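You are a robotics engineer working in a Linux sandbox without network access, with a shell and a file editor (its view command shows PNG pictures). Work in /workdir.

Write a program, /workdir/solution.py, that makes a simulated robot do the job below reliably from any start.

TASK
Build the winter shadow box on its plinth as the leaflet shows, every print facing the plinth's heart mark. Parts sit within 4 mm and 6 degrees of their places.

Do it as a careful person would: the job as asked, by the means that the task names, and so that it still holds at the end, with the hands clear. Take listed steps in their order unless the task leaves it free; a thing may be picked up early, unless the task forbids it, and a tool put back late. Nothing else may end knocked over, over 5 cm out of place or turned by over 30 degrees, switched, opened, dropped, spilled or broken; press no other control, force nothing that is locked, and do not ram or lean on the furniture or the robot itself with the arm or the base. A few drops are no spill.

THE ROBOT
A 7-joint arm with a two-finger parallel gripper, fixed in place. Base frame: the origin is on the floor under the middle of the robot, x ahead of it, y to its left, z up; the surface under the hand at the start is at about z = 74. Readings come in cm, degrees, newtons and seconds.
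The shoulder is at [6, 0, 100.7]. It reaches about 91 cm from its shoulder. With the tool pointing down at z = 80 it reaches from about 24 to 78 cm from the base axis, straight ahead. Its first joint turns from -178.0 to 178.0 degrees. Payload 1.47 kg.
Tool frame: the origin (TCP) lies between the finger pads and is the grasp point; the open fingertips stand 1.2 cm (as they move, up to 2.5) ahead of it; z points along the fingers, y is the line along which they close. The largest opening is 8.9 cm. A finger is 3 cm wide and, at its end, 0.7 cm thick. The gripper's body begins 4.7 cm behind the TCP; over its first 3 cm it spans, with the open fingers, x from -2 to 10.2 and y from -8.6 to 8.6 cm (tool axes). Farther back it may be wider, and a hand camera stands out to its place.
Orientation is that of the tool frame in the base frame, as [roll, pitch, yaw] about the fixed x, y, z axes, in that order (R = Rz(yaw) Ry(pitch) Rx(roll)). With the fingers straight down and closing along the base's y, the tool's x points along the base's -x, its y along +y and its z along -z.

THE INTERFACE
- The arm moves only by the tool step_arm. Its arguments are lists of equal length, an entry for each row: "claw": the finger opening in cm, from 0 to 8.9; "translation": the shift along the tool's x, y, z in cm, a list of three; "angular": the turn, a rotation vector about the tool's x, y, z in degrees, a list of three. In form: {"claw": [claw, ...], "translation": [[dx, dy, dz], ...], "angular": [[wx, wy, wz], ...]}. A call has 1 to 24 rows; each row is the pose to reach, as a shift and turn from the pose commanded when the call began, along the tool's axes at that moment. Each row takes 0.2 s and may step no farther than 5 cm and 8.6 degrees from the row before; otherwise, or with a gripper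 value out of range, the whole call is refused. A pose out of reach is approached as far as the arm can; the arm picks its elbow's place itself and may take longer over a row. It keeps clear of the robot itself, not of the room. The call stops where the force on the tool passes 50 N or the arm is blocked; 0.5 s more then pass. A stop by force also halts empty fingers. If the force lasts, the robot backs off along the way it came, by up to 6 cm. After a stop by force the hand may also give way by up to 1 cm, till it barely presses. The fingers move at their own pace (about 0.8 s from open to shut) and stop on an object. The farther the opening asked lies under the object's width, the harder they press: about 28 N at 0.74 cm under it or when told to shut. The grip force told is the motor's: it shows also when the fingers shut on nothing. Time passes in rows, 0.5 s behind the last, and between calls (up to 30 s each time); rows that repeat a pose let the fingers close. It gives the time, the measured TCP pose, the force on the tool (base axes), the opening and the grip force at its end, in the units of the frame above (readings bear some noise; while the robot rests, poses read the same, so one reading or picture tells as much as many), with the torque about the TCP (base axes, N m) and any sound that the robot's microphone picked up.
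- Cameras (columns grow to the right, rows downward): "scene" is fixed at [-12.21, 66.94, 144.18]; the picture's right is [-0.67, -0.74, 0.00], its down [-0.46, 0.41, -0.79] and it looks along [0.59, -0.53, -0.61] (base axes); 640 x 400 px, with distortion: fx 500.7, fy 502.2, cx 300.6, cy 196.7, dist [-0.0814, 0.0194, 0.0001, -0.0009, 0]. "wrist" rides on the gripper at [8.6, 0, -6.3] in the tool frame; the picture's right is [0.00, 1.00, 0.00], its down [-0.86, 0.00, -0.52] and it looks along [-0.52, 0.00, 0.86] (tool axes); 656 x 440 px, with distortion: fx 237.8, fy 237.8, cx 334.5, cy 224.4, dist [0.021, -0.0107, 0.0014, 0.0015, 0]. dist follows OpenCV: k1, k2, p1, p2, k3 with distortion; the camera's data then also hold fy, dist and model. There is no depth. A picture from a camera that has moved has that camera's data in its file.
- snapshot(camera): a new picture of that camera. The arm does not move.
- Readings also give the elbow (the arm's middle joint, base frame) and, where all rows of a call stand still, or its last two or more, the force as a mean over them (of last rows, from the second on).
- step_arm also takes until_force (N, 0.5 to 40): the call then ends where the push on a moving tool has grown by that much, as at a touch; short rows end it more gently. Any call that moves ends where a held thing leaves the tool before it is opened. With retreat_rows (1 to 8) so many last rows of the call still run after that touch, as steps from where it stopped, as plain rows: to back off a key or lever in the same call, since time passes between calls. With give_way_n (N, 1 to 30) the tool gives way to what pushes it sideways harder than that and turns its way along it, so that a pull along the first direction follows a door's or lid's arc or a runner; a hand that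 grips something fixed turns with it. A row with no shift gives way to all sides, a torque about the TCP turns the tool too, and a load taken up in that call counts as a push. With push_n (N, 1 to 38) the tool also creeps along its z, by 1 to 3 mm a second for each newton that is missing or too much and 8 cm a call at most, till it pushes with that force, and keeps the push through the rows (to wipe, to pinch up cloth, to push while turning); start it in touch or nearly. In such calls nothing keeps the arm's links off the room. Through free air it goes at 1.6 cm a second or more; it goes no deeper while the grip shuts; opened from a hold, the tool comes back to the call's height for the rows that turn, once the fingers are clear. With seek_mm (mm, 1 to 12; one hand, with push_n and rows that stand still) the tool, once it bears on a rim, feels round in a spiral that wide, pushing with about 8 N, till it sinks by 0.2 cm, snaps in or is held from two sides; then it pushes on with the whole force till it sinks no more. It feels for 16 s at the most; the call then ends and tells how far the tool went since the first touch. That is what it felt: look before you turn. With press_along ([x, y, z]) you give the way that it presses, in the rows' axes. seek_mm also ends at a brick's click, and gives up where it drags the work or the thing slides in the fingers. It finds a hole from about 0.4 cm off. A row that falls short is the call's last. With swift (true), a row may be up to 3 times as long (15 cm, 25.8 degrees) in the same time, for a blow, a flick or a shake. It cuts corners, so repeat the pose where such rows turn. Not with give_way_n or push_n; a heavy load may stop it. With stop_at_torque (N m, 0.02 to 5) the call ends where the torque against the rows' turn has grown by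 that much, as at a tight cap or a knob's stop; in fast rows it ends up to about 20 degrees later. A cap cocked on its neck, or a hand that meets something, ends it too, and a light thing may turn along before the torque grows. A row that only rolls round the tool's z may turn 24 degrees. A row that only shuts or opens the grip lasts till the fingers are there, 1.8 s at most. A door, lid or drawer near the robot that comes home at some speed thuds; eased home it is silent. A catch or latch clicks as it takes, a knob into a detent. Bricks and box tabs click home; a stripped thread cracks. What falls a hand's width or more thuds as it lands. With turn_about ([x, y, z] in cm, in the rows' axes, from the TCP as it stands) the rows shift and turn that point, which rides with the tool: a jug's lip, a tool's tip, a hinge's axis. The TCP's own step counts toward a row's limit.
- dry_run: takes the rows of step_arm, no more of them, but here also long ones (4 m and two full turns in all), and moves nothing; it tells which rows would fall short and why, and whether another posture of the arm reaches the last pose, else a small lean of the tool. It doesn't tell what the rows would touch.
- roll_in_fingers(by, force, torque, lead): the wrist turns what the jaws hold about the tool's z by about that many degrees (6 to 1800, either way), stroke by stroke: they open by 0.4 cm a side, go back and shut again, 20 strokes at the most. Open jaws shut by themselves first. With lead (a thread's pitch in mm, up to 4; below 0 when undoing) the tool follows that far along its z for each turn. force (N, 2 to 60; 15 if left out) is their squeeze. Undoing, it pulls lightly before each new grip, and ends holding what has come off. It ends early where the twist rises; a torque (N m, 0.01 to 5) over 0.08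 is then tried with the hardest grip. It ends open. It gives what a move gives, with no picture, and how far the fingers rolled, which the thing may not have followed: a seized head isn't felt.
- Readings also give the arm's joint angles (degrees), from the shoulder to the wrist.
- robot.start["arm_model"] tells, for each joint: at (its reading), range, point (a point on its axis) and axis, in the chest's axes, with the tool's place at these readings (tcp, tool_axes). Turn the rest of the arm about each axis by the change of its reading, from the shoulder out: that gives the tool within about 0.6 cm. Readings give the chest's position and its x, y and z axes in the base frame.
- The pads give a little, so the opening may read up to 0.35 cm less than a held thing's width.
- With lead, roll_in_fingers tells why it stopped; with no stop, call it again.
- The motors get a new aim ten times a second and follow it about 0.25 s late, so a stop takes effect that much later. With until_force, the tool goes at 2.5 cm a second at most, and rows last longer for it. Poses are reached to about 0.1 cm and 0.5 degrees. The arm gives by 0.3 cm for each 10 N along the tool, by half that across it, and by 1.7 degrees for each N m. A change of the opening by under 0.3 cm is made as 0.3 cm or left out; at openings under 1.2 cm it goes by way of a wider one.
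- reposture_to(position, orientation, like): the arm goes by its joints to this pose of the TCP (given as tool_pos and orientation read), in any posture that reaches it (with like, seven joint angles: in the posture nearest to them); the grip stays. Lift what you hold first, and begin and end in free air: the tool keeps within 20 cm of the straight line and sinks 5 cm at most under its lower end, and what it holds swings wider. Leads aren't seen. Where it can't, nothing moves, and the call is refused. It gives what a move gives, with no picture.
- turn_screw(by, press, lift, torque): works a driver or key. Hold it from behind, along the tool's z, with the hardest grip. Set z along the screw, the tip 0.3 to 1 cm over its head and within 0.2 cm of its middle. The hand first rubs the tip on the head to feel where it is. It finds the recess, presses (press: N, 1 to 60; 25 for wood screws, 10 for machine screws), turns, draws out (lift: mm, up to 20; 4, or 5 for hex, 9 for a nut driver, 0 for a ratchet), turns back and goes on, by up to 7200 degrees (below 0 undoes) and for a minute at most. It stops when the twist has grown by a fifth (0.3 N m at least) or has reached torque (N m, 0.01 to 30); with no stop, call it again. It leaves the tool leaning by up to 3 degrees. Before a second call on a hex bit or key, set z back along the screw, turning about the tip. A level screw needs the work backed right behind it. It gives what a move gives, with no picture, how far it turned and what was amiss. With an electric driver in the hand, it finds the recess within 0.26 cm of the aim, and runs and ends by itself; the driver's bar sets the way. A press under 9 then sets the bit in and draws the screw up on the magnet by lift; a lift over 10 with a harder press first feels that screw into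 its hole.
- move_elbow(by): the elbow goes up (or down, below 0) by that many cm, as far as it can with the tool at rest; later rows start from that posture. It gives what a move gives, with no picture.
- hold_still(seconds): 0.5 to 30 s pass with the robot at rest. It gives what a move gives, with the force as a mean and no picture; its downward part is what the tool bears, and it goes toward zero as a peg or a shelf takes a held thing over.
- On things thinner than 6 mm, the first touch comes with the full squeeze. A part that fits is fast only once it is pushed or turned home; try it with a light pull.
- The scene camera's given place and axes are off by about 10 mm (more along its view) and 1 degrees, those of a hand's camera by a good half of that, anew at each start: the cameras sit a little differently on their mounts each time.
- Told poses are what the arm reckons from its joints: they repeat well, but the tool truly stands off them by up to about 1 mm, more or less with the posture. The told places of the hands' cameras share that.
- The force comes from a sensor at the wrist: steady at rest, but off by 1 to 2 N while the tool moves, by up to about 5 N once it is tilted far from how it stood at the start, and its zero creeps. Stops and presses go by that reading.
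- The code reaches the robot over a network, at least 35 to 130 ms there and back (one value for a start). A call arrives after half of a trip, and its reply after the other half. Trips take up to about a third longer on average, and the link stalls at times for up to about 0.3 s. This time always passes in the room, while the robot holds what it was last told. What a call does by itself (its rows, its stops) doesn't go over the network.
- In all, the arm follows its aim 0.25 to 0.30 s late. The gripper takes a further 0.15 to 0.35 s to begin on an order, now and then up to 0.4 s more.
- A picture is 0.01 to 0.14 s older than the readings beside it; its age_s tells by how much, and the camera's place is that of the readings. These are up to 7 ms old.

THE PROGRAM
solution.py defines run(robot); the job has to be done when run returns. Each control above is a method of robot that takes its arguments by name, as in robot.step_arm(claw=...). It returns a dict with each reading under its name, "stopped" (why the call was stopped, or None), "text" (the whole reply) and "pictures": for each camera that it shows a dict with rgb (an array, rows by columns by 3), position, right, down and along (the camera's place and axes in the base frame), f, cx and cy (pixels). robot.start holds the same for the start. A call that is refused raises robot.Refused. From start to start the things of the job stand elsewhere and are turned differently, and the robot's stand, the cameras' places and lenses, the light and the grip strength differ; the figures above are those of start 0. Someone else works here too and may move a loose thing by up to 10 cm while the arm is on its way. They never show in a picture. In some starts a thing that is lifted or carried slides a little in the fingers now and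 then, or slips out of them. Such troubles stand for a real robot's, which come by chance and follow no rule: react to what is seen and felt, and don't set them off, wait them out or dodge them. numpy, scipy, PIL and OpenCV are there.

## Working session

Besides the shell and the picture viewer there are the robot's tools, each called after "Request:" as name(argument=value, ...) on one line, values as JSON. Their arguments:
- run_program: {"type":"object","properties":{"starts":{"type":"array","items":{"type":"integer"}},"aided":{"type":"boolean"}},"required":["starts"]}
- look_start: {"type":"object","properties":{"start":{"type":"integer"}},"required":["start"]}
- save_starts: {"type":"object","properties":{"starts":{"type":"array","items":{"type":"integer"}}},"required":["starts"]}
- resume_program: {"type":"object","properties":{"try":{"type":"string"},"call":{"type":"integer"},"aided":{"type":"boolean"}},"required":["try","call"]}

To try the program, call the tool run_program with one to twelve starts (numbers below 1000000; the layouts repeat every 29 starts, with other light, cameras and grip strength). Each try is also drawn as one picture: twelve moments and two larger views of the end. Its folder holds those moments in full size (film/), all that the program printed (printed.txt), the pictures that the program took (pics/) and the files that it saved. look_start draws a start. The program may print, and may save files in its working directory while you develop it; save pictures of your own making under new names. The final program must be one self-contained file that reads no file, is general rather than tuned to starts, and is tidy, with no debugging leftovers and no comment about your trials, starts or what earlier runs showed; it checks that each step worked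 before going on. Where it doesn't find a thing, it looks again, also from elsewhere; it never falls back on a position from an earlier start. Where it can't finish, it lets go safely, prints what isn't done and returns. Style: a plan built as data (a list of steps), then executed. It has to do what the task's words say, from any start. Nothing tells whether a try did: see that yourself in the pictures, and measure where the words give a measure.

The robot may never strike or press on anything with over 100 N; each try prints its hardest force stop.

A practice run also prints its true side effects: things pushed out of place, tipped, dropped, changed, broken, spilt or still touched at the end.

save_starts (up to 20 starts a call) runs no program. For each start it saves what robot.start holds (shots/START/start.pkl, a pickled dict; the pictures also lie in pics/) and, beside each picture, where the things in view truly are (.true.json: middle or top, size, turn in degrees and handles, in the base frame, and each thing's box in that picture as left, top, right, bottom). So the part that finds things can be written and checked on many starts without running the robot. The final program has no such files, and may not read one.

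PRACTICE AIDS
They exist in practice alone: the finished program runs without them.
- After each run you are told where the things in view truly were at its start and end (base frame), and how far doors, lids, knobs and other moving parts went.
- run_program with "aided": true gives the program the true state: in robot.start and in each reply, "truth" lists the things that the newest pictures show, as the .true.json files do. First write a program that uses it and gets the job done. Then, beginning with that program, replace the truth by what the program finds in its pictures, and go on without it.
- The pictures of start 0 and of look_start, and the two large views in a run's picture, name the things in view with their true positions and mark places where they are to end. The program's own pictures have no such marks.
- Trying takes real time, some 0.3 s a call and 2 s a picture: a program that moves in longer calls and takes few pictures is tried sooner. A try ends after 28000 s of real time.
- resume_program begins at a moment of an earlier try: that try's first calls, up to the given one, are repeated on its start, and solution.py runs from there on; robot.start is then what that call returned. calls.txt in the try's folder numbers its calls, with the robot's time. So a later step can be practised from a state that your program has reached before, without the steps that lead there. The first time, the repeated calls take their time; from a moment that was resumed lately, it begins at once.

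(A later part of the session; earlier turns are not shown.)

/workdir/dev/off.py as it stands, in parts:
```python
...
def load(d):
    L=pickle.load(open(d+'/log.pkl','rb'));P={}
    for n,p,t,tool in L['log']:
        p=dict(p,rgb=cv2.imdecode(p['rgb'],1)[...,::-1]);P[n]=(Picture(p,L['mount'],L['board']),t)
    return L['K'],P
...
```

```bash
cd /workdir && cat dev/p5_job.py
```

```text
# ---------------------------------------------------------------- finding things

LOOKOUTS = ((40, 22), (50, 5), (45, 40), (40, -20))
# Tool places over the plinth, with yaw and pitch, from which it is measured together with the camera's mount.
PLINTH_VIEWS = ((0, 0, 15, -90, 0), (0, -5, 15, -90, 25), (7, 0, 15, -90, 0), (0, 0, 8, -90, 0),
                (0, 0, 14, -180, 0), (0, 5, 15, -270, 25), (0, 0, 14, -270, 0), (0, 0, 8, -270, 0))
SURVEYS = (((-8, 18), (12, 14), (14, -2), (2, -12), (-8, 2)), ((-9, -16), (12, -20), (17, 6), (8, 30), (-6, 32)))
CAMERA_AHEAD = 8.6
PLINTH_MARKS = np.vstack([slot_marks(frame, length) for frame, length in PLINTH_SLOTS])


def find_slots(picture, frame, span, turns, cell=0.2):
    """The pose within `span` of a frame at which the plinth's pattern of slots fits best, and how well."""
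    half = round(9 / cell)
    cells = np.arange(-span - 9, span + 9.01, cell)
    grey = picture.sample(picture.project(apply(frame, grid(cells, cells)))) @ np.array(WARM, np.float32)
    filled = cv2.morphologyEx(grey, cv2.MORPH_CLOSE, np.ones((7, 7)))
    grooves = cv2.GaussianBlur((filled - grey) / (filled + 30), (0, 0), 1.2)
    found = []
    for way in turns:
        pattern = np.zeros((2 * half + 1,) * 2, np.float32)
        for slot, length in PLINTH_SLOTS:
            ends = apply(turn('z', way) @ slot, [(0, -length / 2, 0), (0, length / 2, 0)])[:, 1::-1] / cell + half
            cv2.line(pattern, *(ends * 16).round().astype(int).tolist(), 1, 1, cv2.LINE_8, 4)
        scores = cv2.matchTemplate(grooves, cv2.GaussianBlur(pattern, (0, 0), 1.5), cv2.TM_CCOEFF_NORMED)
        row, column = np.unravel_index(scores.argmax(), scores.shape)
        found.append((frame @ shift(row * cell - span, column * cell - span) @ turn('z', way), scores.max()))
    return best_of(found)


def measure_plinth(pictures, kit):
    """The plinth's pose and the share of its marks that agree; corrects the mount of the pictures."""
    corners = corners_of((-5, -5, 0), (5, 5, 0))[::2]
    seen = []
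    for picture in pictures:
        frame, _ = fit([picture], find_slots(picture, kit, 2.4, (-2, 0, 2))[0], PLINTH_MARKS, (1, 1, 1, 1, 1, 3))
        seen.append(picture.project(apply(frame, corners)))

    def misses(change):
        points = apply(kit @ twist(change), corners)
        pixels = [picture.project(points, picture.told @ twist(change[6:])) for picture in pictures]
        return np.r_[(np.array(pixels) - seen).ravel(), change / (3, 3, 3, 0.01, 0.01, 5, 1, 1, 1, 1, 1, 1)]

    change = least_squares(misses, np.zeros(12)).x
    for picture in pictures:
        picture.mount = twist(change[6:])
    return fit(pictures, kit @ twist(change), PLINTH_MARKS, (1, 1, 1, 0.01, 0.01, 2), (2.5, 1.5), np.ones(6))


def pose_of(loose, pictures, place):
    """The pose of a loose part that lies near a place, and how well the pictures agree."""
    for _ in range(2):
        frames = [shift(*place) @ attitude for attitude in loose.attitudes]
        frame, _ = best_of((frame, agreement(pictures, frame, loose.shape)) for frame in frames)
        frame, score = match(pictures, frame, loose.shape, loose.doubt)
        place = frame[:3, 3]
    return frame, score


def sightings(loose, pictures, kit, taken):
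    """Rough poses at which the pictures may show a loose part, the likeliest first; none within the boxes `taken`."""
    places = blobs(pictures, kit @ shift(z=-0.65), WHITE, *loose.blob, (-19, 27), (-38, 34))
    found = []
    for place in places[gaps(places, taken) > 0.5][:4]:
        aside = [np.linalg.norm(picture.project(place) - picture.middle) for picture in pictures]
        found.append(pose_of(loose, [pictures[index] for index in np.argsort(aside)[:3]], place))
        if found[-1][1] > 0.3:
            break
    return [frame for frame, score in sorted(found, key=lambda item: -item[1]) if score > 0.15]


def squared(light):
    """The tea light's pose with x in the plane of its lean; if it leans but little it stands upright."""
    axis = light[:3, 2]
    lean = tilt(light) if tilt(light) > 12 else 0
    return shift(*light[:3, 3]) @ turn('z', math.degrees(math.atan2(axis[1], axis[0])) if lean else 0) @ turn('y', lean)


# ---------------------------------------------------------------- the work

LIGHT_OPENING, LID_OPENING = 5.3, 4.0


@dataclass
class Load:
    """What the hand holds."""
    part: object
    hold: np.ndarray            # the tool's pose in the part's frame
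    way: list                   # the part's poses since it was taken
    least_width: float          # if the fingers read less, it is gone


class Builder:
    """Knows where the parts are and carries out the steps."""

    def __init__(self, robot):
        self.arm = Arm(robot)
        self.kit = self.handle = self.load = None
        self.places = {}

    # ---- moving about

    def obstacles(self, without=None):
        boxes = [(self.kit, low, high) for low, high in FIXTURES]
        boxes += [(frame, *part.bounds) for part, frame in self.places.items() if part is not without]
        # The leaflet leans back somewhere beyond the board and what lies there.
        foot = max([17.0] + [apply(inverse(self.kit), frame[:3, 3])[0] for frame in self.places.values()]) + 3
        return boxes + [(self.kit @ shift(foot, 0, TABLE_TOP) @ turn('y', 27), (0, -40, 0), (9, 40, 40))]

    @property
    def level(self):
        """Height at which the empty hand passes over all parts."""
        tops = [apply(frame, corners_of(*part.bounds))[:, 2].max() for part, frame in self.places.items()]
        return max([self.kit[2, 3] + 9] + tops) + 7

    def room(self, tools, opening, part):
        """How much of its margins the hand keeps at the worst of some poses, when it is after a part."""
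        points, margins = hand_points(opening)
        boxes = self.obstacles(part)
        return min((gaps(apply(tool, points), boxes) / margins).min() for tool in tools)

    def choose(self, options, opening, part):
        """Of options (how awkward, the choice, its tool poses) the easiest that has room and is in reach."""
        rooms = [self.room(tools, opening, part) for _, _, tools in options]
        costs = [awkward + 40 * max(0, 1.3 - room) for (awkward, _, _), room in zip(options, rooms)]
        for index in np.argsort(costs):
            _, choice, tools = options[index]
            if rooms[index] > 0.4 and self.arm.reaches(tools[0], self.level):
                return choice
        raise Trouble(f'the hand has no room for the {part.name}')

    def centre(self):
        """Takes the hand over the plinth, with the elbow straight up."""
        self.arm.travel(at_height(self.kit @ facing(-90), self.level + 2), self.level)
        self.arm.straighten(self.arm.aim)

    def view(self, x, y, above=0.0):
        """A picture with the camera over a place of the kit's frame, or as near to it as the arm comes."""
        tool = self.kit @ shift(min(x, 17), y - CAMERA_AHEAD) @ facing(-90)
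        tool[:2, 3] *= max(1, 27 / np.linalg.norm(tool[:2, 3]))
        with suppress(Trouble):
            self.arm.travel(at_height(tool, self.level + above), self.level)
        return self.arm.look()

    # ---- looking

    def find_plinth(self):
        arm = self.arm
        for x, y in LOOKOUTS:
            arm.straighten(shift(x, y, PLINTH_HEIGHT + 27) @ facing(-90))
            kit, score = find_slots(arm.look(), shift(x, y, PLINTH_HEIGHT), 35, range(0, 360, 4))
            if score < 0.35:
                continue
            pictures = []
            for *place, yaw, pitch in PLINTH_VIEWS:
                arm.travel(kit @ shift(*place) @ facing(yaw) @ turn('y', pitch), kit[2, 3] + 14)
                pictures.append(arm.look())
            kit, share = measure_plinth(pictures, kit)
            if share > 0.7:
                board = apply(kit, grid(np.arange(9, 17.0), np.arange(-8, 8.0), BOARD_TOP))
                colours = [picture.sample(pixels)[picture.holds(pixels)]
                           for picture in pictures for pixels in [picture.project(board)]]
                self.kit, arm.mount, arm.board = kit, pictures[0].mount, np.median(np.vstack(colours), axis=0)
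                self.places = {panel: self.station(panel) for panel in PANELS}
                return
        raise Trouble('the plinth was not found')

    def find(self, loose):
        """Looks the board over for a loose part, then measures it from near by."""
        pictures = []
        for survey in SURVEYS:
            pictures += [self.view(x, y, 6) for x, y in survey]
            if loose is not LID:
                self.places.update((LID, frame) for frame in sightings(LID, pictures, self.kit, [])[:1])
            taken = [(frame, *part.bounds) for part, frame in self.places.items() if part is not loose]
            for rough in sightings(loose, pictures, self.kit, taken):
                x, y, _ = apply(inverse(self.kit), rough[:3, 3])
                near = [self.view(x + dx, y + dy) for dx, dy in ((-11, 3), (9, 3), (0, 13))]
                frame, score = pose_of(loose, near, rough[:3, 3])
                if score > 0.3:
                    self.places[loose] = frame
                    return frame
        raise Trouble(f'the {loose.name} was not found')

    def stands(self, panel, frame):
        """Whether a panel stands at a pose; looks from up to three sides."""
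        for x, y in ((-9, 0), (-11, 6), (9, 0)):
            eye = apply(inverse(self.kit) @ frame, (x, y, 0))
            picture = self.view(eye[0], eye[1] + 6 * abs(frame[0, 0]))
            seen, score = match([picture], frame, panel.face(np.sign(x)), (0.1, 0.2, 0.5, 0, 1.5, 0))
            if score > 0.15 and seen[2, 3] - frame[2, 3] < 0.45:
                return True
        return False

    # ---- handling

    def station(self, panel):
        return self.kit @ shift(*panel.station, RACK_TOP - TAB)

    def take(self, part, frame, hold, opening, width, above):
        """Comes down on a part from above and grips it; `width` is what the fingers should then read."""
        arm, grasp, squeeze = self.arm, frame @ hold, max(0.0, width - 0.8)
        arm.travel(raised(grasp, above), self.level, claw=opening)
        if isinstance(part, Loose):
            seen, score = match([arm.look()], frame, part.shape, (0.6, 0.6, 0, 0, 0, 0))
            if score < 0.2 or np.linalg.norm(seen[:3, 3] - frame[:3, 3]) > 0.5:
                raise Trouble(f'the {part.name} has moved')
        if arm.touch(grasp, 4, 0.4) and arm.tool[2, 3] > grasp[2, 3] + 0.3:
            raise Trouble(f'the fingers met something on their way to the {part.name}')
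        if not (width + squeeze) / 2 < arm.grip(squeeze) < 1.15 * width + 0.15:
            raise Trouble(f'the fingers missed the {part.name}')
        self.load = Load(part, hold, [frame], (width + squeeze) / 2)
        self.carry(raised(frame, TAB + 0.9), step=0.6)

    def holding(self):
        return self.load is not None and self.arm.width > self.load.least_width

    def carry(self, *frames, step=3.0):
        """Takes the held part through some poses."""
        self.load.way += frames
        self.arm.move(*(frame @ self.load.hold for frame in frames), step=step)
        if not self.holding():
            raise Trouble(f'the {self.load.part.name} slipped out')

    def height_over(self, frame):
        return self.arm.tool[2, 3] - (frame @ self.load.hold)[2, 3]

    def set_down(self, frame):
        """Lowers the held part until it stands at about a pose; notes how far it has slid in the fingers."""
        if not self.arm.touch(raised(frame, -1.0) @ self.load.hold) or not self.holding():
            raise Trouble(f'the {self.load.part.name} met nothing where it was to be set down')
        self.load.hold = inverse(frame) @ raised(frame @ self.load.hold, self.height_over(frame))

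    def lower_in(self, seat, depth, across):
        """Lowers the held part into an opening of some depth; if it stays on the rim, feels round for it."""
        arm, hold = self.arm, self.load.hold
        self.carry(raised(seat, depth + 0.35), step=0.3)
        arm.feel(raised(seat, -0.3) @ hold, 3, 0.15)
        for radius in (0.12, 0.22, 0.35, 0.5, None):
            height = self.height_over(seat)
            if not self.holding():
                raise Trouble(f'the {self.load.part.name} slipped out')
            if height < depth - 0.55:
                return
            if radius is None:
                raise Trouble(f'the {self.load.part.name} does not go in')
            spiral = [shift(min(across, radius, 0.05 * k) * math.cos(k * math.pi / 4),
                            min(radius, 0.07 * k) * math.sin(k * math.pi / 4)) for k in range(1, 17)] + [shift()] * 2
            arm.follow([raised(seat, height) @ offset @ hold for offset in spiral],
                       push_n=4, press_along=(-(seat @ hold)[2, :3]).tolist())

    def release(self, frame):
        """Opens the fingers and lifts the hand clear."""
        arm, self.places[self.load.part], self.load = self.arm, frame, None
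        arm.grip(arm.width + (0.9 if arm.width < 1 else 1.4))
        arm.move(raised(arm.aim, 4), step=1)
        arm.move(at_height(arm.aim, max(self.level, arm.aim[2, 3])))

    def let_go(self):
        """After a trouble: puts back what the hand still holds and lifts the hand clear."""
        arm = self.arm
        if self.holding():
            way, hold = self.load.way, self.load.hold
            here = np.argmin([np.linalg.norm((frame @ hold - arm.tool)[:3, 3]) for frame in way[1:]]) + 1
            with suppress(Trouble):
                self.carry(raised(arm.aim, 1) @ inverse(hold), *way[here:0:-1], step=1.5)
                if isinstance(self.load.part, Panel):
                    self.lower_in(way[0], TAB, 0.2)
            arm.touch(raised(arm.aim, -16) if self.height_over(way[0]) > 0.5 else arm.aim)
            self.release(way[0])
        elif self.kit is not None:
            self.load = None
            arm.grip(min(8.9, max(arm.claw, arm.width + 0.6)))
            arm.move(at_height(arm.aim, max(self.level, arm.aim[2, 3])), step=1.5)

    # ---- the steps

    def insert_panel(self, panel):
        arm, station = self.arm, self.station(panel)
        seat = (self.handle if panel.on_lid else self.kit) @ panel.slot_frame @ shift(z=-TAB)
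        self.centre()
        if not self.stands(panel, station):
            if self.stands(panel, seat):
                self.places[panel] = seat
                return
            raise Trouble(f'the {panel.name} is neither in the rack nor in its slot')
        route = [self.kit @ shift(*point) @ turn('z', panel.slot[2] if k else 0) for k, point in enumerate(panel.route)]
        # Where the rack is far off, the tool leans in the panel's plane.
        for lean in range(0, 41, 4):
            hold = shift(0, *panel.grip) @ turn('x', lean) @ shift(z=tip_lead(THICKNESS)) @ facing(-90)
            if max(map(stretch, (station @ hold, at_height(station @ hold, self.level), route[0] @ hold))) < FULL_STRETCH:
                break
        self.take(panel, station, hold, panel.opening, THICKNESS, 4.8)
        tipped = seat @ turn('y', panel.tipped)
        rim = seat @ shift(panel.beside, 0, TAB) @ turn('y', panel.tipped)
        self.carry(*route, raised(rim, 3))
        self.set_down(rim)
        self.carry(raised(rim, 0.35), step=0.3)
        self.lower_in(tipped, TAB, 0.2)
        if panel.tipped:
            # It comes upright between loose fingers, so that it can find its way between the walls.
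            self.carry(raised(seat @ turn('y', 0.6 * panel.tipped), self.height_over(tipped)), step=0.1)
            arm.grip(0.8)
            arm.move(seat @ self.load.hold, step=0.15)
            arm.grip(0)
        self.release(seat)
        if not self.stands(panel, seat):
            raise Trouble(f'the {panel.name} does not stand in its slot')

    def light_hold(self, light):
        """A hold on the tea light as it lies: along its axis if possible, else with the camera on the flame's side."""
        options = []
        for way in range(0, 360, 12):
            for pitch in (0, 15, -15, 30, -30):
                attitude = turn('y', -tilt(light)) @ turn('z', way) @ turn('y', pitch)
                angle = math.degrees(math.acos(np.clip(attitude[2, 2], -1, 1)))
                past = max(0.65, 1.05 - angle / 40)
                hold = shift(z=0.45) @ attitude @ shift(z=tip_lead(2 * LIGHT_RADIUS) - past) @ facing(-180)
                askew = math.degrees(math.asin(min(1, abs(hold[2, 1]))))
                awkward = angle + 2 * askew + 0.6 * abs(pitch) + 40 * (angle > 45 and hold[2, 0] < 0)
                if askew < 26:
                    options.append((awkward + 0.01 * abs(wrist_yaw(light @ hold) + 150), hold, [light @ hold]))
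        return self.choose(options, LIGHT_OPENING, TEA_LIGHT)

    def resting_place(self, light, hold):
        """A pose on the board in which the tea light comes to stand, with room to take it from straight above."""
        spots = apply(self.kit, grid(np.arange(-9.5, 14, 2.5), np.arange(-25, 11, 2.5), BOARD_TOP + 1.5)).reshape(-1, 3)
        spots = [spot for spot in spots[gaps(spots, self.obstacles(TEA_LIGHT)[2:]) > 3.2]
                 if any(self.room([shift(*spot) @ shift(z=1.6) @ facing(yaw)], LIGHT_OPENING, TEA_LIGHT) > 1.3
                        for yaw in (-90, -180, -270))]
        options = []
        for lean in {min(lean, tilt(light)) for lean in (0, 15, 28, 90)}:
            height = LIGHT_FOOT * math.cos(math.radians(lean)) + LIGHT_RADIUS * math.sin(math.radians(lean))
            for spot in spots:
                for way in range(0, 360, 30):
                    rest = shift(*spot) @ shift(z=height - 1.5) @ turn('z', way) @ turn('y', lean)
                    tools = [rest @ hold]
                    if lean > 45:
                        # If it can't be stood up from this hold, it is laid where the best hold can be had.
                        tools.append(rest @ turn('y', -60) @ shift(z=2) @ facing(-180))
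                    awkward = math.hypot(tilt(tools[0]), 2 * lean) + 0.2 * np.linalg.norm(spot - light[:3, 3])
                    options.append((awkward, rest, tools))
        return self.choose(options, LIGHT_OPENING, TEA_LIGHT)

    def lift_to(self, frame):
        """Carries the held part to above a pose, no higher than is needed to pass over things."""
        part, hold = self.load.part, self.load.hold
        ends, radius = (self.arm.aim, frame @ hold), np.linalg.norm(part.bounds[0])
        for height in np.r_[np.arange(max(ends[0][2, 3], ends[1][2, 3] + 3), self.level, 1.5), self.level]:
            over = [at_height(tool, height) for tool in ends]
            tools = between(*over, 1.5)
            middles = np.array([(tool @ inverse(hold))[:3, 3] for tool in tools])
            if self.room(tools, self.arm.width, part) > 1.3 and gaps(middles, self.obstacles(part)).min() > radius + 1:
                break
        self.carry(*(tool @ inverse(hold) for tool in over), raised(frame, 3))

    def insert_light(self):
        self.centre()
        for _ in range(4):
            light = self.places[TEA_LIGHT] = squared(self.find(TEA_LIGHT))
            hold = self.light_hold(light)
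            ready = tilt(light) < 1 and tilt(hold) < 1
            if ready:
                rest = self.kit @ TEA_LIGHT.seat @ turn('z', -180 - wrist_yaw(self.kit @ hold))
            else:
                rest = self.resting_place(light, hold)
            self.take(TEA_LIGHT, light, hold, LIGHT_OPENING, 2 * LIGHT_RADIUS, 5.5)
            if ready:
                break
            self.lift_to(rest)
            self.set_down(rest)
            self.release(rest)
            self.centre()
        else:
            raise Trouble('the tea light does not come to stand')
        rim = shift(y=-4.2, z=WELL_DEPTH) @ rest
        self.lift_to(rim)
        self.set_down(rim)
        self.carry(raised(rim, 0.35), step=0.3)
        self.lower_in(rest, WELL_DEPTH, 0.5)
        self.release(rest)
        x, y, _ = TEA_LIGHT.seat[:3, 3]
        seen, score = match([self.view(x + 3, y + dy) for dy in (12, 1)], rest, (LIGHT_TOP, FLAME), (0.4, 0.4, 0.7, 0, 0, 0))
        if score < 0.2 or np.linalg.norm(seen[:3, 3] - rest[:3, 3]) > 0.5:
            raise Trouble('the tea light does not stand in its well')

    def put_lid_on(self):
        arm, seat = self.arm, self.kit @ LID.seat
        self.centre()
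        lid = self.find(LID)
        holds = [shift(z=0.15 + abs(pitch) / 40) @ turn('z', way) @ turn('x', pitch)
                 @ shift(z=tip_lead(HANDLE_WIDTH)) @ facing(-90) for pitch in (0, 15, -15) for way in (0, 180)]
        options = [(tilt(hold) + 0.01 * abs(wrist_yaw(lid @ hold) + 130), hold, [lid @ hold]) for hold in holds]
        hold = self.choose(options, LID_OPENING, LID)
        self.take(LID, lid, hold, LID_OPENING, HANDLE_WIDTH, 4)
        seat = seat @ turn('z', 180 * (hold[1, 0] < 0))
        self.lift_to(raised(seat, 0.8))
        # The lid may sit a little askew in the fingers: see how, and go by that.
        seen, score = match([arm.look()], arm.tool @ inverse(hold), LID.shape, (0.7, 0.7, 0.7, 4, 4, 3))
        if score < 0.35:
            raise Trouble('the lid is not seen in the hand')
        self.load.hold = inverse(seen) @ arm.tool
        self.carry(raised(seat, 3), step=1)
        self.lower_in(seat, SKIRT, 0.5)
        self.release(seat)
        self.measure_lid()

    def measure_lid(self):
        """Checks that the lid sits on the box, and notes where the slots in its handle are."""
        seat = self.kit @ LID.seat
        pictures = [self.view(x, CAMERA_AHEAD) for x in (-6, 0)]
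        seen, score = match(pictures, seat, LID.shape, (0.5, 0.5, 0.5, 3, 3, 3))
        if score < 0.35 or tilt(seen) > 2 or np.linalg.norm(seen[:3, 3] - seat[:3, 3]) > 0.4:
            raise Trouble('the lid does not sit on the box')
        level = at_height(shift(*seen[:3, 3]) @ turn('z', heading(seen)), seat[2, 3] + HANDLE_TOP)
        self.handle, _ = fit(pictures[1:], level, HANDLE_MARKS, (0.3, 0.3, 0.02, 0.01, 0.01, 1))

    def withdraw(self):
        self.arm.travel(at_height(self.kit @ shift(-6) @ facing(-90), self.level + 5), self.level, claw=6)


# ---------------------------------------------------------------- the plan

ATTEMPTS = 6
Step = namedtuple('Step', 'title action arguments', defaults=((),))


def panel_step(panel):
    return Step(f'set the {panel.name} in its slot', Builder.insert_panel, (panel,))


PLAN = [
    Step('find the plinth', Builder.find_plinth),
    panel_step(SNOWMAN),
    panel_step(FIR_TREE),
    panel_step(VILLAGE),
    panel_step(HILLS),
    Step('set the tea light in its well', Builder.insert_light),
    panel_step(SKY),
    panel_step(LEFT_WALL),
    panel_step(RIGHT_WALL),
    panel_step(FRAME),
    Step('put the lid on', Builder.put_lid_on),
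    panel_step(HEART),
    panel_step(ROUND),
    Step('take the hand away', Builder.withdraw),
]


def carry_out(builder, step, robot):
    """Tries a step until it has worked; false if it never does."""
    for _ in range(ATTEMPTS):
        try:
            step.action(builder, *step.arguments)
            return True
        except (Trouble, robot.Refused) as trouble:
            print(f'{step.title}: {trouble}')
            with suppress(Trouble, robot.Refused):
                builder.let_go()
    return False


def run(robot):
    builder = Builder(robot)
    for number, step in enumerate(PLAN):
        if not carry_out(builder, step, robot):
            print('Not done:', '; '.join(left.title for left in PLAN[number:]))
            return
    print('The shadow box is built.')
```

```bash
cd /workdir && cat dev/h.py dev/x_drop.py dev/off.py dev/sum.py; ls runs | tail -30; ls start0/pics
```

```text
# ================= DEV HARNESS
import pickle,time as _t
np.set_printoptions(precision=2,suppress=True,linewidth=220)
_run=run
def run(robot):
    out=open('out.txt','w');LOG=[];S={'truth':{},'t':0,'b':None,'n':0}
    def say(*a): print(f"[{S['n']}]",*a,file=out,flush=True)
    def kit(p): return apply(inverse(S['b'].kit),p) if S['b'] and S['b'].kit is not None else np.array(p)
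    class Proxy:
        start=robot.start;Refused=robot.Refused
        def __getattr__(self,name):
            def call(**k):
                r=getattr(robot,name)(**k);S['n']+=1
                if name=='snapshot':
                    d=r['pictures']['wrist' if 'wrist' in r['pictures'] else 'scene'];d=dict(d,rgb=cv2.imencode('.jpg',d['rgb'][...,::-1],[1,97,cv2.IMWRITE_JPEG_SAMPLING_FACTOR,cv2.IMWRITE_JPEG_SAMPLING_FACTOR_444])[1])
                    LOG.append((S['n'],d,r.get('truth'),S['b'].arm.tool));S['truth']=r.get('truth') or []
                if r.get('stopped') and not ('until_force' in k and 'left the tool' not in r['stopped']): say('STOP',name,r['stopped'],kit(r['tool_pos']),r['contact_force'],r['gripper_width'])
                if name!='snapshot' and name!='dry_run':
                    if np.linalg.norm(r['contact_force'])>9: say('FORCE',r['contact_force'],kit(r['tool_pos']))
                    for w in('leant','thud','crack','sound'):
                        if w in r['text']: say('TEXT',[l for l in r['text'].split('\n') if w in l])
                return r
            return call
    def wrap(owner,name,show):
        f=owner[name] if isinstance(owner,dict) else getattr(owner,name)
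        def g(*a,**k):
            try: r=f(*a,**k)
            except Trouble as e:
                if not hasattr(e,'s'): e.s=1;say('TROUBLE',name,e)
                raise
            show(r,*a);return r
        owner.__setitem__(name,g) if isinstance(owner,dict) else setattr(owner,name,g)
    def near(p):
        c=[t for t in S['truth'] if 'centre' in t and 'board' not in t['name'] and 'plinth' not in t['name']]
        if not c: return ''
        t=min(c,key=lambda t:np.linalg.norm(np.array(t['centre'])[:2]-p[:2])+.3*abs(t['centre'][2]-p[2]));return f"| {t['name']} {kit(t['centre'])} tilt {t['tilt']} yaw {t['yaw']}"
    G=globals()
    wrap(G,'match',lambda r,p,f,s,d:tuple(d) not in(LID.doubt,TEA_LIGHT.doubt) and say('  match',untwist(inverse(f)@r[0]),round(r[1],2),near(r[0][:3,3])))
    wrap(G,'pose_of',lambda r,l,p,c:say('  pose',l.name,len(p),kit(r[0][:3,3]),round(tilt(r[0]),1),round(heading(r[0])),round(r[1],2),near(r[0][:3,3])))
    wrap(G,'measure_plinth',lambda r,p,k:say('plinth',untwist(r[0]),round(r[1],2),untwist(p[0].mount)))
    wrap(G,'find_slots',lambda r,p,f,s,t:s>9 and say('slots',untwist(r[0]),r[1]))
    wrap(Builder,'__init__',lambda r,b,_:S.update(b=b))
    wrap(Builder,'take',lambda r,b,p,f,h,*a:say('took',p.name,b.arm.width,'yaw',round(wrist_yaw(f@h)),'pitch',round(tilt(f@h)),b.arm.reply['joint angles']))
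    wrap(Builder,'set_down',lambda r,b,f:say('  set_down',kit(f[:3,3]),round(tilt(f)),'hold',b.load.hold[:3,3],'yaw',round(wrist_yaw(b.arm.tool)),'pitch',round(tilt(b.arm.tool))))
    wrap(Builder,'lower_in',lambda r,b,f,*a:say('  lower_in',(b.arm.tool-f@b.load.hold)[:3,3],b.arm.force))
    wrap(Builder,'measure_lid',lambda r,b:say('  handle',untwist(inverse(b.kit)@b.handle)))
    def inhand(b,tag):
        r=robot.snapshot(camera='wrist');S['n']+=1;T=r.get('truth')
        if not T or not b.load: return
        key=b.load.part.name.split()[-1];c=[t for t in T if key in t['name'] and 'centre' in t]
        if not c: return
        t=min(c,key=lambda t:np.linalg.norm(np.array(t['centre'])-b.arm.tool[:3,3]));p=apply(inverse(b.arm.tool),t['centre']);l=b.load
        if hasattr(l,'p') and np.linalg.norm(p-l.p)>.25: say('SLIDE',tag,len(l.way),p-l.p,'tilt',t['tilt'],'dt',round(l.t-l.t0,1),round(b.arm.reply['time']-l.t0,1),b.arm.width)
        if not hasattr(l,'p'): l.t0=b.arm.reply['time']
        l.p,l.t=p,b.arm.reply['time']
    _carry=Builder.carry
    def carry(b,*f,**k):
        if WATCH and len(b.load.way)==1: inhand(b,'')
        _carry(b,*f,**k)
        if WATCH and k.get('step',3)>.5: inhand(b,'carry')
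    Builder.carry=carry;WATCH=bool(robot.start.get('truth'))
    wrap(Builder,'carry',lambda *a:0);wrap(Builder,'choose',lambda *a:0);wrap(Builder,'find',lambda *a:0)
    wrap(Arm,'follow',lambda r,a,p:0)
    _co=carry_out
    def co(b,step,rb): say('==',step.title,b.arm.reply['time']);return _co(b,step,rb)
    G['carry_out']=co
    _lg=Builder.let_go
    def lg(b):
        if b.kit is not None:
            b.arm.look();say('let_go',b.holding(),kit(b.arm.tool[:3,3]),near(b.arm.tool[:3,3]))
        _lg(b)
    Builder.let_go=lg
    if 'hook' in G: hook(say,S,robot)
    try: _run(Proxy())
    finally:
        b=S['b'];pickle.dump(dict(log=LOG,K=b.kit,mount=b.arm.mount,board=b.arm.board),open('log.pkl','wb'))
def hook(say,S,robot):
    rng=np.random.default_rng(int(abs(robot.start['pictures']['wrist']['position'][0])*1e4)%99991)
    H=5;L=.5
    R={SNOWMAN:((-3,15.5,H,0),(-2.7,-3.4,H,0)),FIR_TREE:((-3,23.5,H,0),(-2.7,3.4,H,0)),VILLAGE:((-.7,19.5,L,0),(-.7,19.5,H,0),(-.7,0,H,0)),HILLS:((1.3,19.5,L,0),(1.3,19.5,H,0),(1.3,0,H,0)),
       SKY:((15.5,19.5,H,0),(15.5,0,H,0),(6.4,0,H,0)),RIGHT_WALL:((15.5,-19.5,H,0),(15.5,7.55,H,0),(15.5,7.55,H,-90),(0,7.55,H,-90)),
       LEFT_WALL:((10.5,-19.5,H,0),(10.5,-7.55,H,0),(10.5,-7.55,H,-90),(0,-7.55,H,-90)),FRAME:((-6.4,19.5,L,0),(-6.4,19.5,H,0),(-6.4,0,H,0)),
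       HEART:((-8.5,23.5,15,0),(-8.5,9,15,0)),ROUND:((-8.5,15.5,15,0),(-8.5,0,15,0))}
    def ins(b,panel):
        arm,station=b.arm,b.station(panel);b.centre()
        if not b.stands(panel,station): say('EXP',panel.name,'gone');return
        hold=shift(0,*panel.grip)@shift(z=tip_lead(THICKNESS))@facing(-90)
        b.take(panel,station,hold,panel.opening,THICKNESS,4.8)
        P=[arm.aim]
        for x,y,z,w in R[panel]:
            t=b.kit@shift(x,y,z)@turn('z',w)@hold;side=abs(unit((t-P[-1])[:3,3])@t[:3,1]) if np.linalg.norm((t-P[-1])[:3,3])>.1 else 0
            P+=between(P[-1],t,min(1.5,.3/(side+1e-6)),6)
        P=P[1:];ok=[k for k in range(2,len(P)) if (P[k-2]@inverse(hold))[2,3]>80.5];k=int(rng.choice(ok));P=(P+P[-1:]*5)[:k+5]
        if k>15: arm.follow(P[:k-10]);P=P[k-10:];k=10
        rows=arm.rows(P);rows['claw']=[0]*(k-1)+[0.9]*(len(P)-k+1)
        arm.note(robot.step_arm(**rows));arm.aim=arm.tool;at=apply(inverse(b.kit),(P[k]@inverse(hold))[:3,3]);b.load=None;del b.places[panel]
        arm.move(at_height(arm.aim,b.level+4),claw=1.6)
        n=S['n']
        for dx,dy in ((-13,3),(-8,14),(8,14),(13,3),(0,6)): b.view(at[0]+dx,at[1]+dy,2)
        c=[t for t in S['truth'] if panel.name.split()[-1 if panel.name[-1]!='r' else 0] in t['name']]
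        if c:
            t=min(c,key=lambda t:np.linalg.norm(apply(inverse(b.kit),t['centre'])-at));say('EXP',panel.name,'at',at,'->',apply(inverse(b.kit),t['centre']),'tilt',t['tilt'],'yaw',t['yaw'],'from',n)
        else: say('EXP',panel.name,'at',at,'not seen')
    PLAN[:]=PLAN[:1]+[Step('drop '+p.name+' x',ins,(p,)) for p in PANELS]+PLAN[-1:]
    globals()['ATTEMPTS']=2
import pickle,re,sys,time
src=''.join(open(f'/workdir/dev/p{k}.py').read() for k in('1_geo','2_arm','3_vis','4_kit','5_job'));exec(src)
np.set_printoptions(precision=2,suppress=True,linewidth=200)
def load(d):
    L=pickle.load(open(d+'/log.pkl','rb'));P={}
    for n,p,t,tool in L['log']:
        p=dict(p,rgb=cv2.imdecode(p['rgb'],1)[...,::-1]);P[n]=(Picture(p,L['mount'],L['board']),t)
    return L['K'],P
def drops(d):
    for l in open(d+'/out.txt'):
        m=re.match(r'\[(\d+)\] EXP (.*) at \[(.*)\] -> \[(.*)\] tilt (\S+) yaw (\S+) from (\d+)',l)
        if m: yield int(m[7]),int(m[1]),[p for p in PANELS if p.name==m[2]][0],np.array(m[3].split(),float),np.array(m[4].split(),float),float(m[5]),float(m[6])
# summary of runs: sum.py RUNPREFIX
import sys,glob,re,pickle,numpy as np
np.set_printoptions(precision=2,suppress=True,linewidth=200)
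for d in sorted(glob.glob(f'runs/{sys.argv[1]}_*'),key=lambda d:int(d.split('start')[1])):
    L=open(d+'/out.txt').read().split('\n');print('##',d,int(d.split('start')[1])%29,'');step=''
    nom={'snowman':4.25,'fir':4.25,'village':4.35,'snowy':7.5,'night':8.55,'left':9.65,'right':9.65,'window':9.25,'heart':4.25,'round':4.25};c=0
    for i,l in enumerate(L):
        if '==' in l: step=l.split()[4];continue
        show=any(k in l for k in('TROUBLE','STOP','FORCE','TEXT','SLIDE','let_go'))
        if 'took' in l: pitch=int(l.split('pitch')[1].split()[0])
        if 'set_down' in l and 'hold' in l and step in nom:
            z=float(l.split('hold [')[1].split(']')[0].split()[2])-nom[step]-2.45*(np.cos(np.radians(pitch))-1);show=abs(z)>.25;l+=f' slid {z:.2f}'
        if 'lower_in' in l:
            n=int(l[1:].split(']')[0])-int(L[i-1][1:].split(']')[0]);show=n>6
            l+=f' calls {n}'
        if ' match' in l and step in nom:
            v=l.split('[')[2].split(']');z=float(v[0].split()[2]);q=float(v[1].split()[0]);show=z>.25 or z<-.6 or q<.25
        c+=show
        if show and c<9: print('  ',step,re.sub(' +',' ',l)[:230])
019_start62
019_start65
019_start66
019_start68
019_start70
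019_start71
019_start75
019_start77
019_start79
020_start75
021_start104
021_start63
021_start72
021_start73
021_start76
021_start80
021_start81
021_start82
021_start83
021_start84
021_start85
021_start86
022_start87
022_start89
022_start90
022_start91
023_start87
023_start88
023_start90
023_start91
000_scene.json
000_scene.png
000_wrist.json
000_wrist.png
```

View /workdir/start0/pics/000_scene.png

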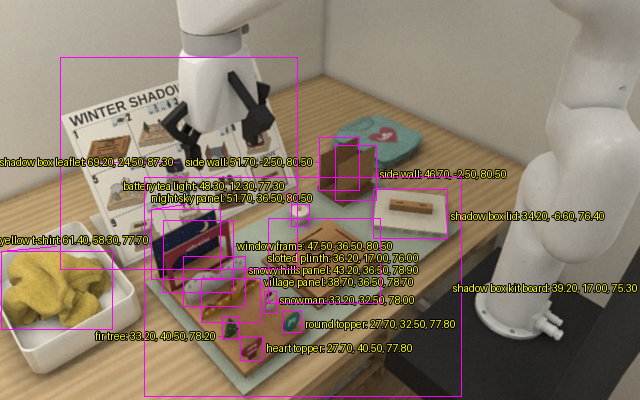

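```bash
cd /workdir && ls shots | head -40 | tr '\n' ' '; ls shots/0 shots/0/pics; python3 - <<'E'
import json,glob,numpy as np
np.set_printoptions(precision=1,suppress=True)
for s in range(29):
    T=[]
    for f in glob.glob(f'shots/{s}/pics/*.true.json'):
        j=json.load(open(f)); T+= j if isinstance(j,list) else j.get('things',[])
    D={t['name']:t for t in T}
    if s==0:
        for n,t in D.items(): print(n,{k:v for k,v in t.items() if k not in('name','box')})
    p=D['slotted plinth'];a=np.radians(p['yaw']);R=np.array([[np.cos(a),np.sin(a),0],[-np.sin(a),np.cos(a),0],[0,0,1]]);c=np.array(p['centre'])+[0,0,1]
    print(s,np.array(p['centre'][:2]),p['yaw'],*[(n[-5:],R@(np.array(D[n]['centre'])-c),round(D[n]['yaw']-p['yaw']),D[n].get('tilt')) for n in('shadow box lid','battery tea light') if n in D])
E
```

```text
0 1 10 11 12 13 14 15 16 17 18 19 2 20 21 22 23 24 25 26 27 28 29 3 30 31 32 33 34 35 36 37 38 39 4 5 6 7 8 9 shots/0:
pics
start.pkl

shots/0/pics:
000_scene.json
000_scene.png
000_scene.true.json
000_wrist.json
000_wrist.png
000_wrist.true.json
night sky panel {'centre': [51.7, 36.5, 80.5], 'size': [13.0, 0.3, 10.3], 'yaw': -90.0, 'tilt': 0, 'foot_top_z': [75.3, 85.6]}
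snowy hills panel {'centre': [43.2, 36.5, 78.9], 'size': [12.0, 0.3, 7.1], 'yaw': -90.0, 'tilt': 0, 'foot_top_z': [75.3, 82.5]}
village panel {'centre': [38.7, 36.5, 78.7], 'size': [12.0, 0.3, 6.7], 'yaw': -90.0, 'tilt': 0, 'foot_top_z': [75.3, 82.0]}
fir tree {'centre': [33.2, 40.5, 78.2], 'size': [3.0, 0.3, 5.7], 'yaw': -90.0, 'tilt': 0, 'foot_top_z': [75.3, 81.0]}
snowman {'centre': [33.2, 32.5, 78.0], 'size': [2.2, 0.3, 5.4], 'yaw': -90.0, 'tilt': 0, 'foot_top_z': [75.3, 80.7]}
side wall {'centre': [51.7, -2.5, 80.5], 'size': [11.5, 0.3, 10.3], 'yaw': -90.0, 'tilt': 0, 'foot_top_z': [75.3, 85.6]}
window frame {'centre': [47.5, 36.5, 80.5], 'size': [13.0, 0.3, 10.3], 'yaw': -90.0, 'tilt': 0, 'foot_top_z': [75.3, 85.6]}
heart topper {'centre': [27.7, 40.5, 77.8], 'size': [4.0, 0.3, 4.9], 'yaw': -90.0, 'tilt': 0, 'foot_top_z': [75.3, 80.2]}
round topper {'centre': [27.7, 32.5, 77.8], 'size': [3.6, 0.3, 5.0], 'yaw': -90.0, 'tilt': 0, 'foot_top_z': [75.3, 80.3]}
battery tea light {'centre': [48.3, 12.3, 77.3], 'size': [3.7, 3.7, 4.5], 'yaw': 78.0, 'tilt': 0, 'foot_top_z': [75.0, 79.5]}
shadow box lid {'centre': [34.2, -6.6, 76.4], 'size': [14.9, 12.6, 2.8], 'yaw': 38.0, 'tilt': 0, 'foot_top_z': [75.0, 77.8]}
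shadow box kit board {'centre': [39.2, 17.0, 75.3], 'size': [56.0, 30.0, 2.7], 'yaw': -90.0, 'tilt': 0, 'foot_top_z': [74.0, 76.6]}
slotted plinth {'centre': [36.2, 17.0, 76.0], 'size': [16.0, 14.0, 2.0], 'yaw': -90.0, 'tilt': 0, 'foot_top_z': [75.0, 77.0]}
shadow box leaflet {'centre': [69.2, 24.5, 87.3], 'size': [42.0, 19.3, 26.5], 'yaw': -93.0, 'tilt': 0, 'foot_top_z': [74.0, 100.5]}
yellow t-shirt {'centre': [61.4, 58.3, 77.7], 'corners': [[51.6, 58.0, 74.8], [64.0, 49.0, 74.7], [68.8, 61.0, 81.0], [62.6, 67.1, 75.4]], 'top_z': 84.4, 'own_corners': [[62.8, 53.4, 74.5], [56.8, 55.2, 74.6], [52.7, 58.1, 74.5], [62.7, 61.8, 74.6]], 'lies_open': 0.18, 'neck': [56.8, 56.5, 79.1]}
0 [36.2 17. ] -90.0 ('x lid', array([23.6, -2. , -0.6]), 128, 0) ('light', array([ 4.7, 12.1,  0.3]), 168, 0)
1 [36.2 27. ] -90.0 ('x lid', array([19.5, -3. , -0.6]), 0, 0) ('light', array([ 2.7, 10.4,  0.3]), 261, 0)
2 [41.2 12. ] -90.0 ('x lid', array([19.4, -1.2, -0.6]), 120, 0) ('light', array([ 0.9, 16. ,  0.3]), 216, 0)Traceback (most recent call last):
  File "<stdin>", line 10, in <module>
KeyError: 'slotted plinth'
```

```bash
cd /workdir && python3 - <<'E'
import json,glob,numpy as np
np.set_printoptions(precision=1,suppress=True)
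for s in range(29):
    T=[]
    for f in glob.glob(f'shots/{s}/pics/*.true.json')+glob.glob(f'shots/{s+29}/pics/*.true.json'):
        j=json.load(open(f)); T+= j if isinstance(j,list) else j.get('things',[])
    D={t['name']:t for t in T}
    p=D.get('slotted plinth') or D['shadow box kit board'];a=np.radians(p['yaw']+90);R=np.array([[np.cos(a),np.sin(a),0],[-np.sin(a),np.cos(a),0],[0,0,1]]);c=np.r_[p['centre'][:2],77]
    if 'board' in p['name']: c=c-R.T@[3,0,0]
    print(s,c[:2],p['yaw']+90,*[f"| {n[-5:]} {R@(np.array(D[n]['centre'])-c)} {round(D[n]['yaw']-p['yaw'])} t{D[n].get('tilt')}" for n in('shadow box lid','battery tea light','shadow box leaflet') if n in D])
E
```

```text
0 [36.2 17. ] 0.0 | x lid [ -2.  -23.6  -0.6] 128 t0 | light [12.1 -4.7  0.3] 168 t0 | aflet [33.   7.5 10.3] -3 t0
1 [36.2 27. ] 0.0 | x lid [ -3.  -19.5  -0.6] 0 t0 | light [10.4 -2.7  0.3] 261 t0 | aflet [33.2  1.4 10.3] 5 t0
2 [41.2 12. ] 0.0 | x lid [ -1.2 -19.4  -0.6] 120 t0 | light [16.  -0.9  0.3] 216 t0 | aflet [34.7 -2.6 10.3] -6 t0
3 [36.2 22. ] 0.0 | x lid [ -0.6 -21.2  -0.6] 34 t0 | light [14.9 -1.8  0.3] 150 t0 | aflet [29.8  1.  10.3] -1 t0
4 [36.2 22. ] 0.0 | x lid [ -1.8 -24.4  -0.6] 124 t0 | light [11.6 -6.6  0.3] 265 t0 | aflet [36.8 -5.6 10.3] 0 t0
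5 [36.2 22. ] 0.0 | x lid [  0.3 -19.5  -0.6] 258 t0 | light [-13.5  -0.3  -0.2] 220 t28
6 [46.2 27. ] 0.0 | x lid [ -5.3 -27.6  -0.8] -76 t5 | light [11.6 -4.6  0.3] -56 t0
7 [46.2 17. ] 0.0 | x lid [  1.4 -18.9  -0.6] -12 t0 | light [16.7  6.6  0.3] 55 t0
8 [46.2 27. ] 0.0 | x lid [ -4.1 -23.   -0.6] 183 t0 | light [17.  -2.9  0.3] 268 t0
9 [46.2 27. ] 0.0 | x lid [ -7.9 -25.4  -0.8] 95 t5 | light [13.1 -5.3  0.3] -16 t0 | aflet [33.  -4.  10.3] -5 t0
10 [41.2 12. ] 0.0 | x lid [ -4.7 -21.   -0.6] 29 t0 | light [17.  -9.2  0.3] -83 t0 | aflet [31.5  2.4 10.3] -3 t0
11 [46.2 32. ] 0.0 | x lid [ -4.8 -25.2  -0.6] 6 t0 | light [15.9  3.   0.3] 135 t0
12 [41.2 17. ] 0.0 | x lid [ -5.3 -27.6  -0.6] -19 t0 | light [16.8  1.9  0.3] 227 t0
13 [36.2 32. ] 0.0 | x lid [ -5.3 -22.7  -0.6] -45 t0 | light [11.9  2.4  0.3] 229 t0
14 [46.2 17. ] 0.0 | x lid [ -4.7 -26.3  -0.6] -50 t6 | light [-11.1   9.1   0.3] -72 t0
15 [36.2 22. ] 0.0 | x lid [ -6.5 -17.8  -0.6] -72 t0 | light [22.5 -6.7 -1.2] 180 t90
16 [36.2 22. ] 0.0 | x lid [ -6.  -23.8  -0.6] 167 t0 | light [-11.8   0.4   0.3] 150 t0 | aflet [32.8 -0.6 10.3] -3 t0
17 [36.2 27. ] 0.0 | x lid [ -6.8 -21.6  -0.6] 260 t0 | light [11.9 -9.4  0.3] 247 t0 | aflet [33.  -3.1 10.3] -1 t0
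18 [36.2 22. ] 0.0 | x lid [ -7.3 -19.1  -0.6] 24 t0 | light [22.8  0.7 -1.2] 0 t90
19 [36.2 22. ] 0.0 | x lid [ -7.3 -18.8  -0.6] 102 t0 | light [13.9  4.6  0.3] 156 t0
20 [41.2 27. ] 0.0 | x lid [ -3.  -19.5  -0.6] 0 t0 | light [19.5 -9.8 -0.2] 37 t27 | aflet [34.3  2.3 10.3] -3 t0
21 [46.2 22. ] 0.0 | x lid [ -5.6 -26.6  -0.6] 196 t0 | light [-11.3  -6.9   0.3] 15 t0
22 [36.2 17. ] 0.0 | x lid [ -8.5 -21.9  -0.7] 189 t6 | light [  3.9 -24.2   0.3] 154 t0Traceback (most recent call last):
  File "<stdin>", line 8, in <module>
KeyError: 'shadow box kit board'
```

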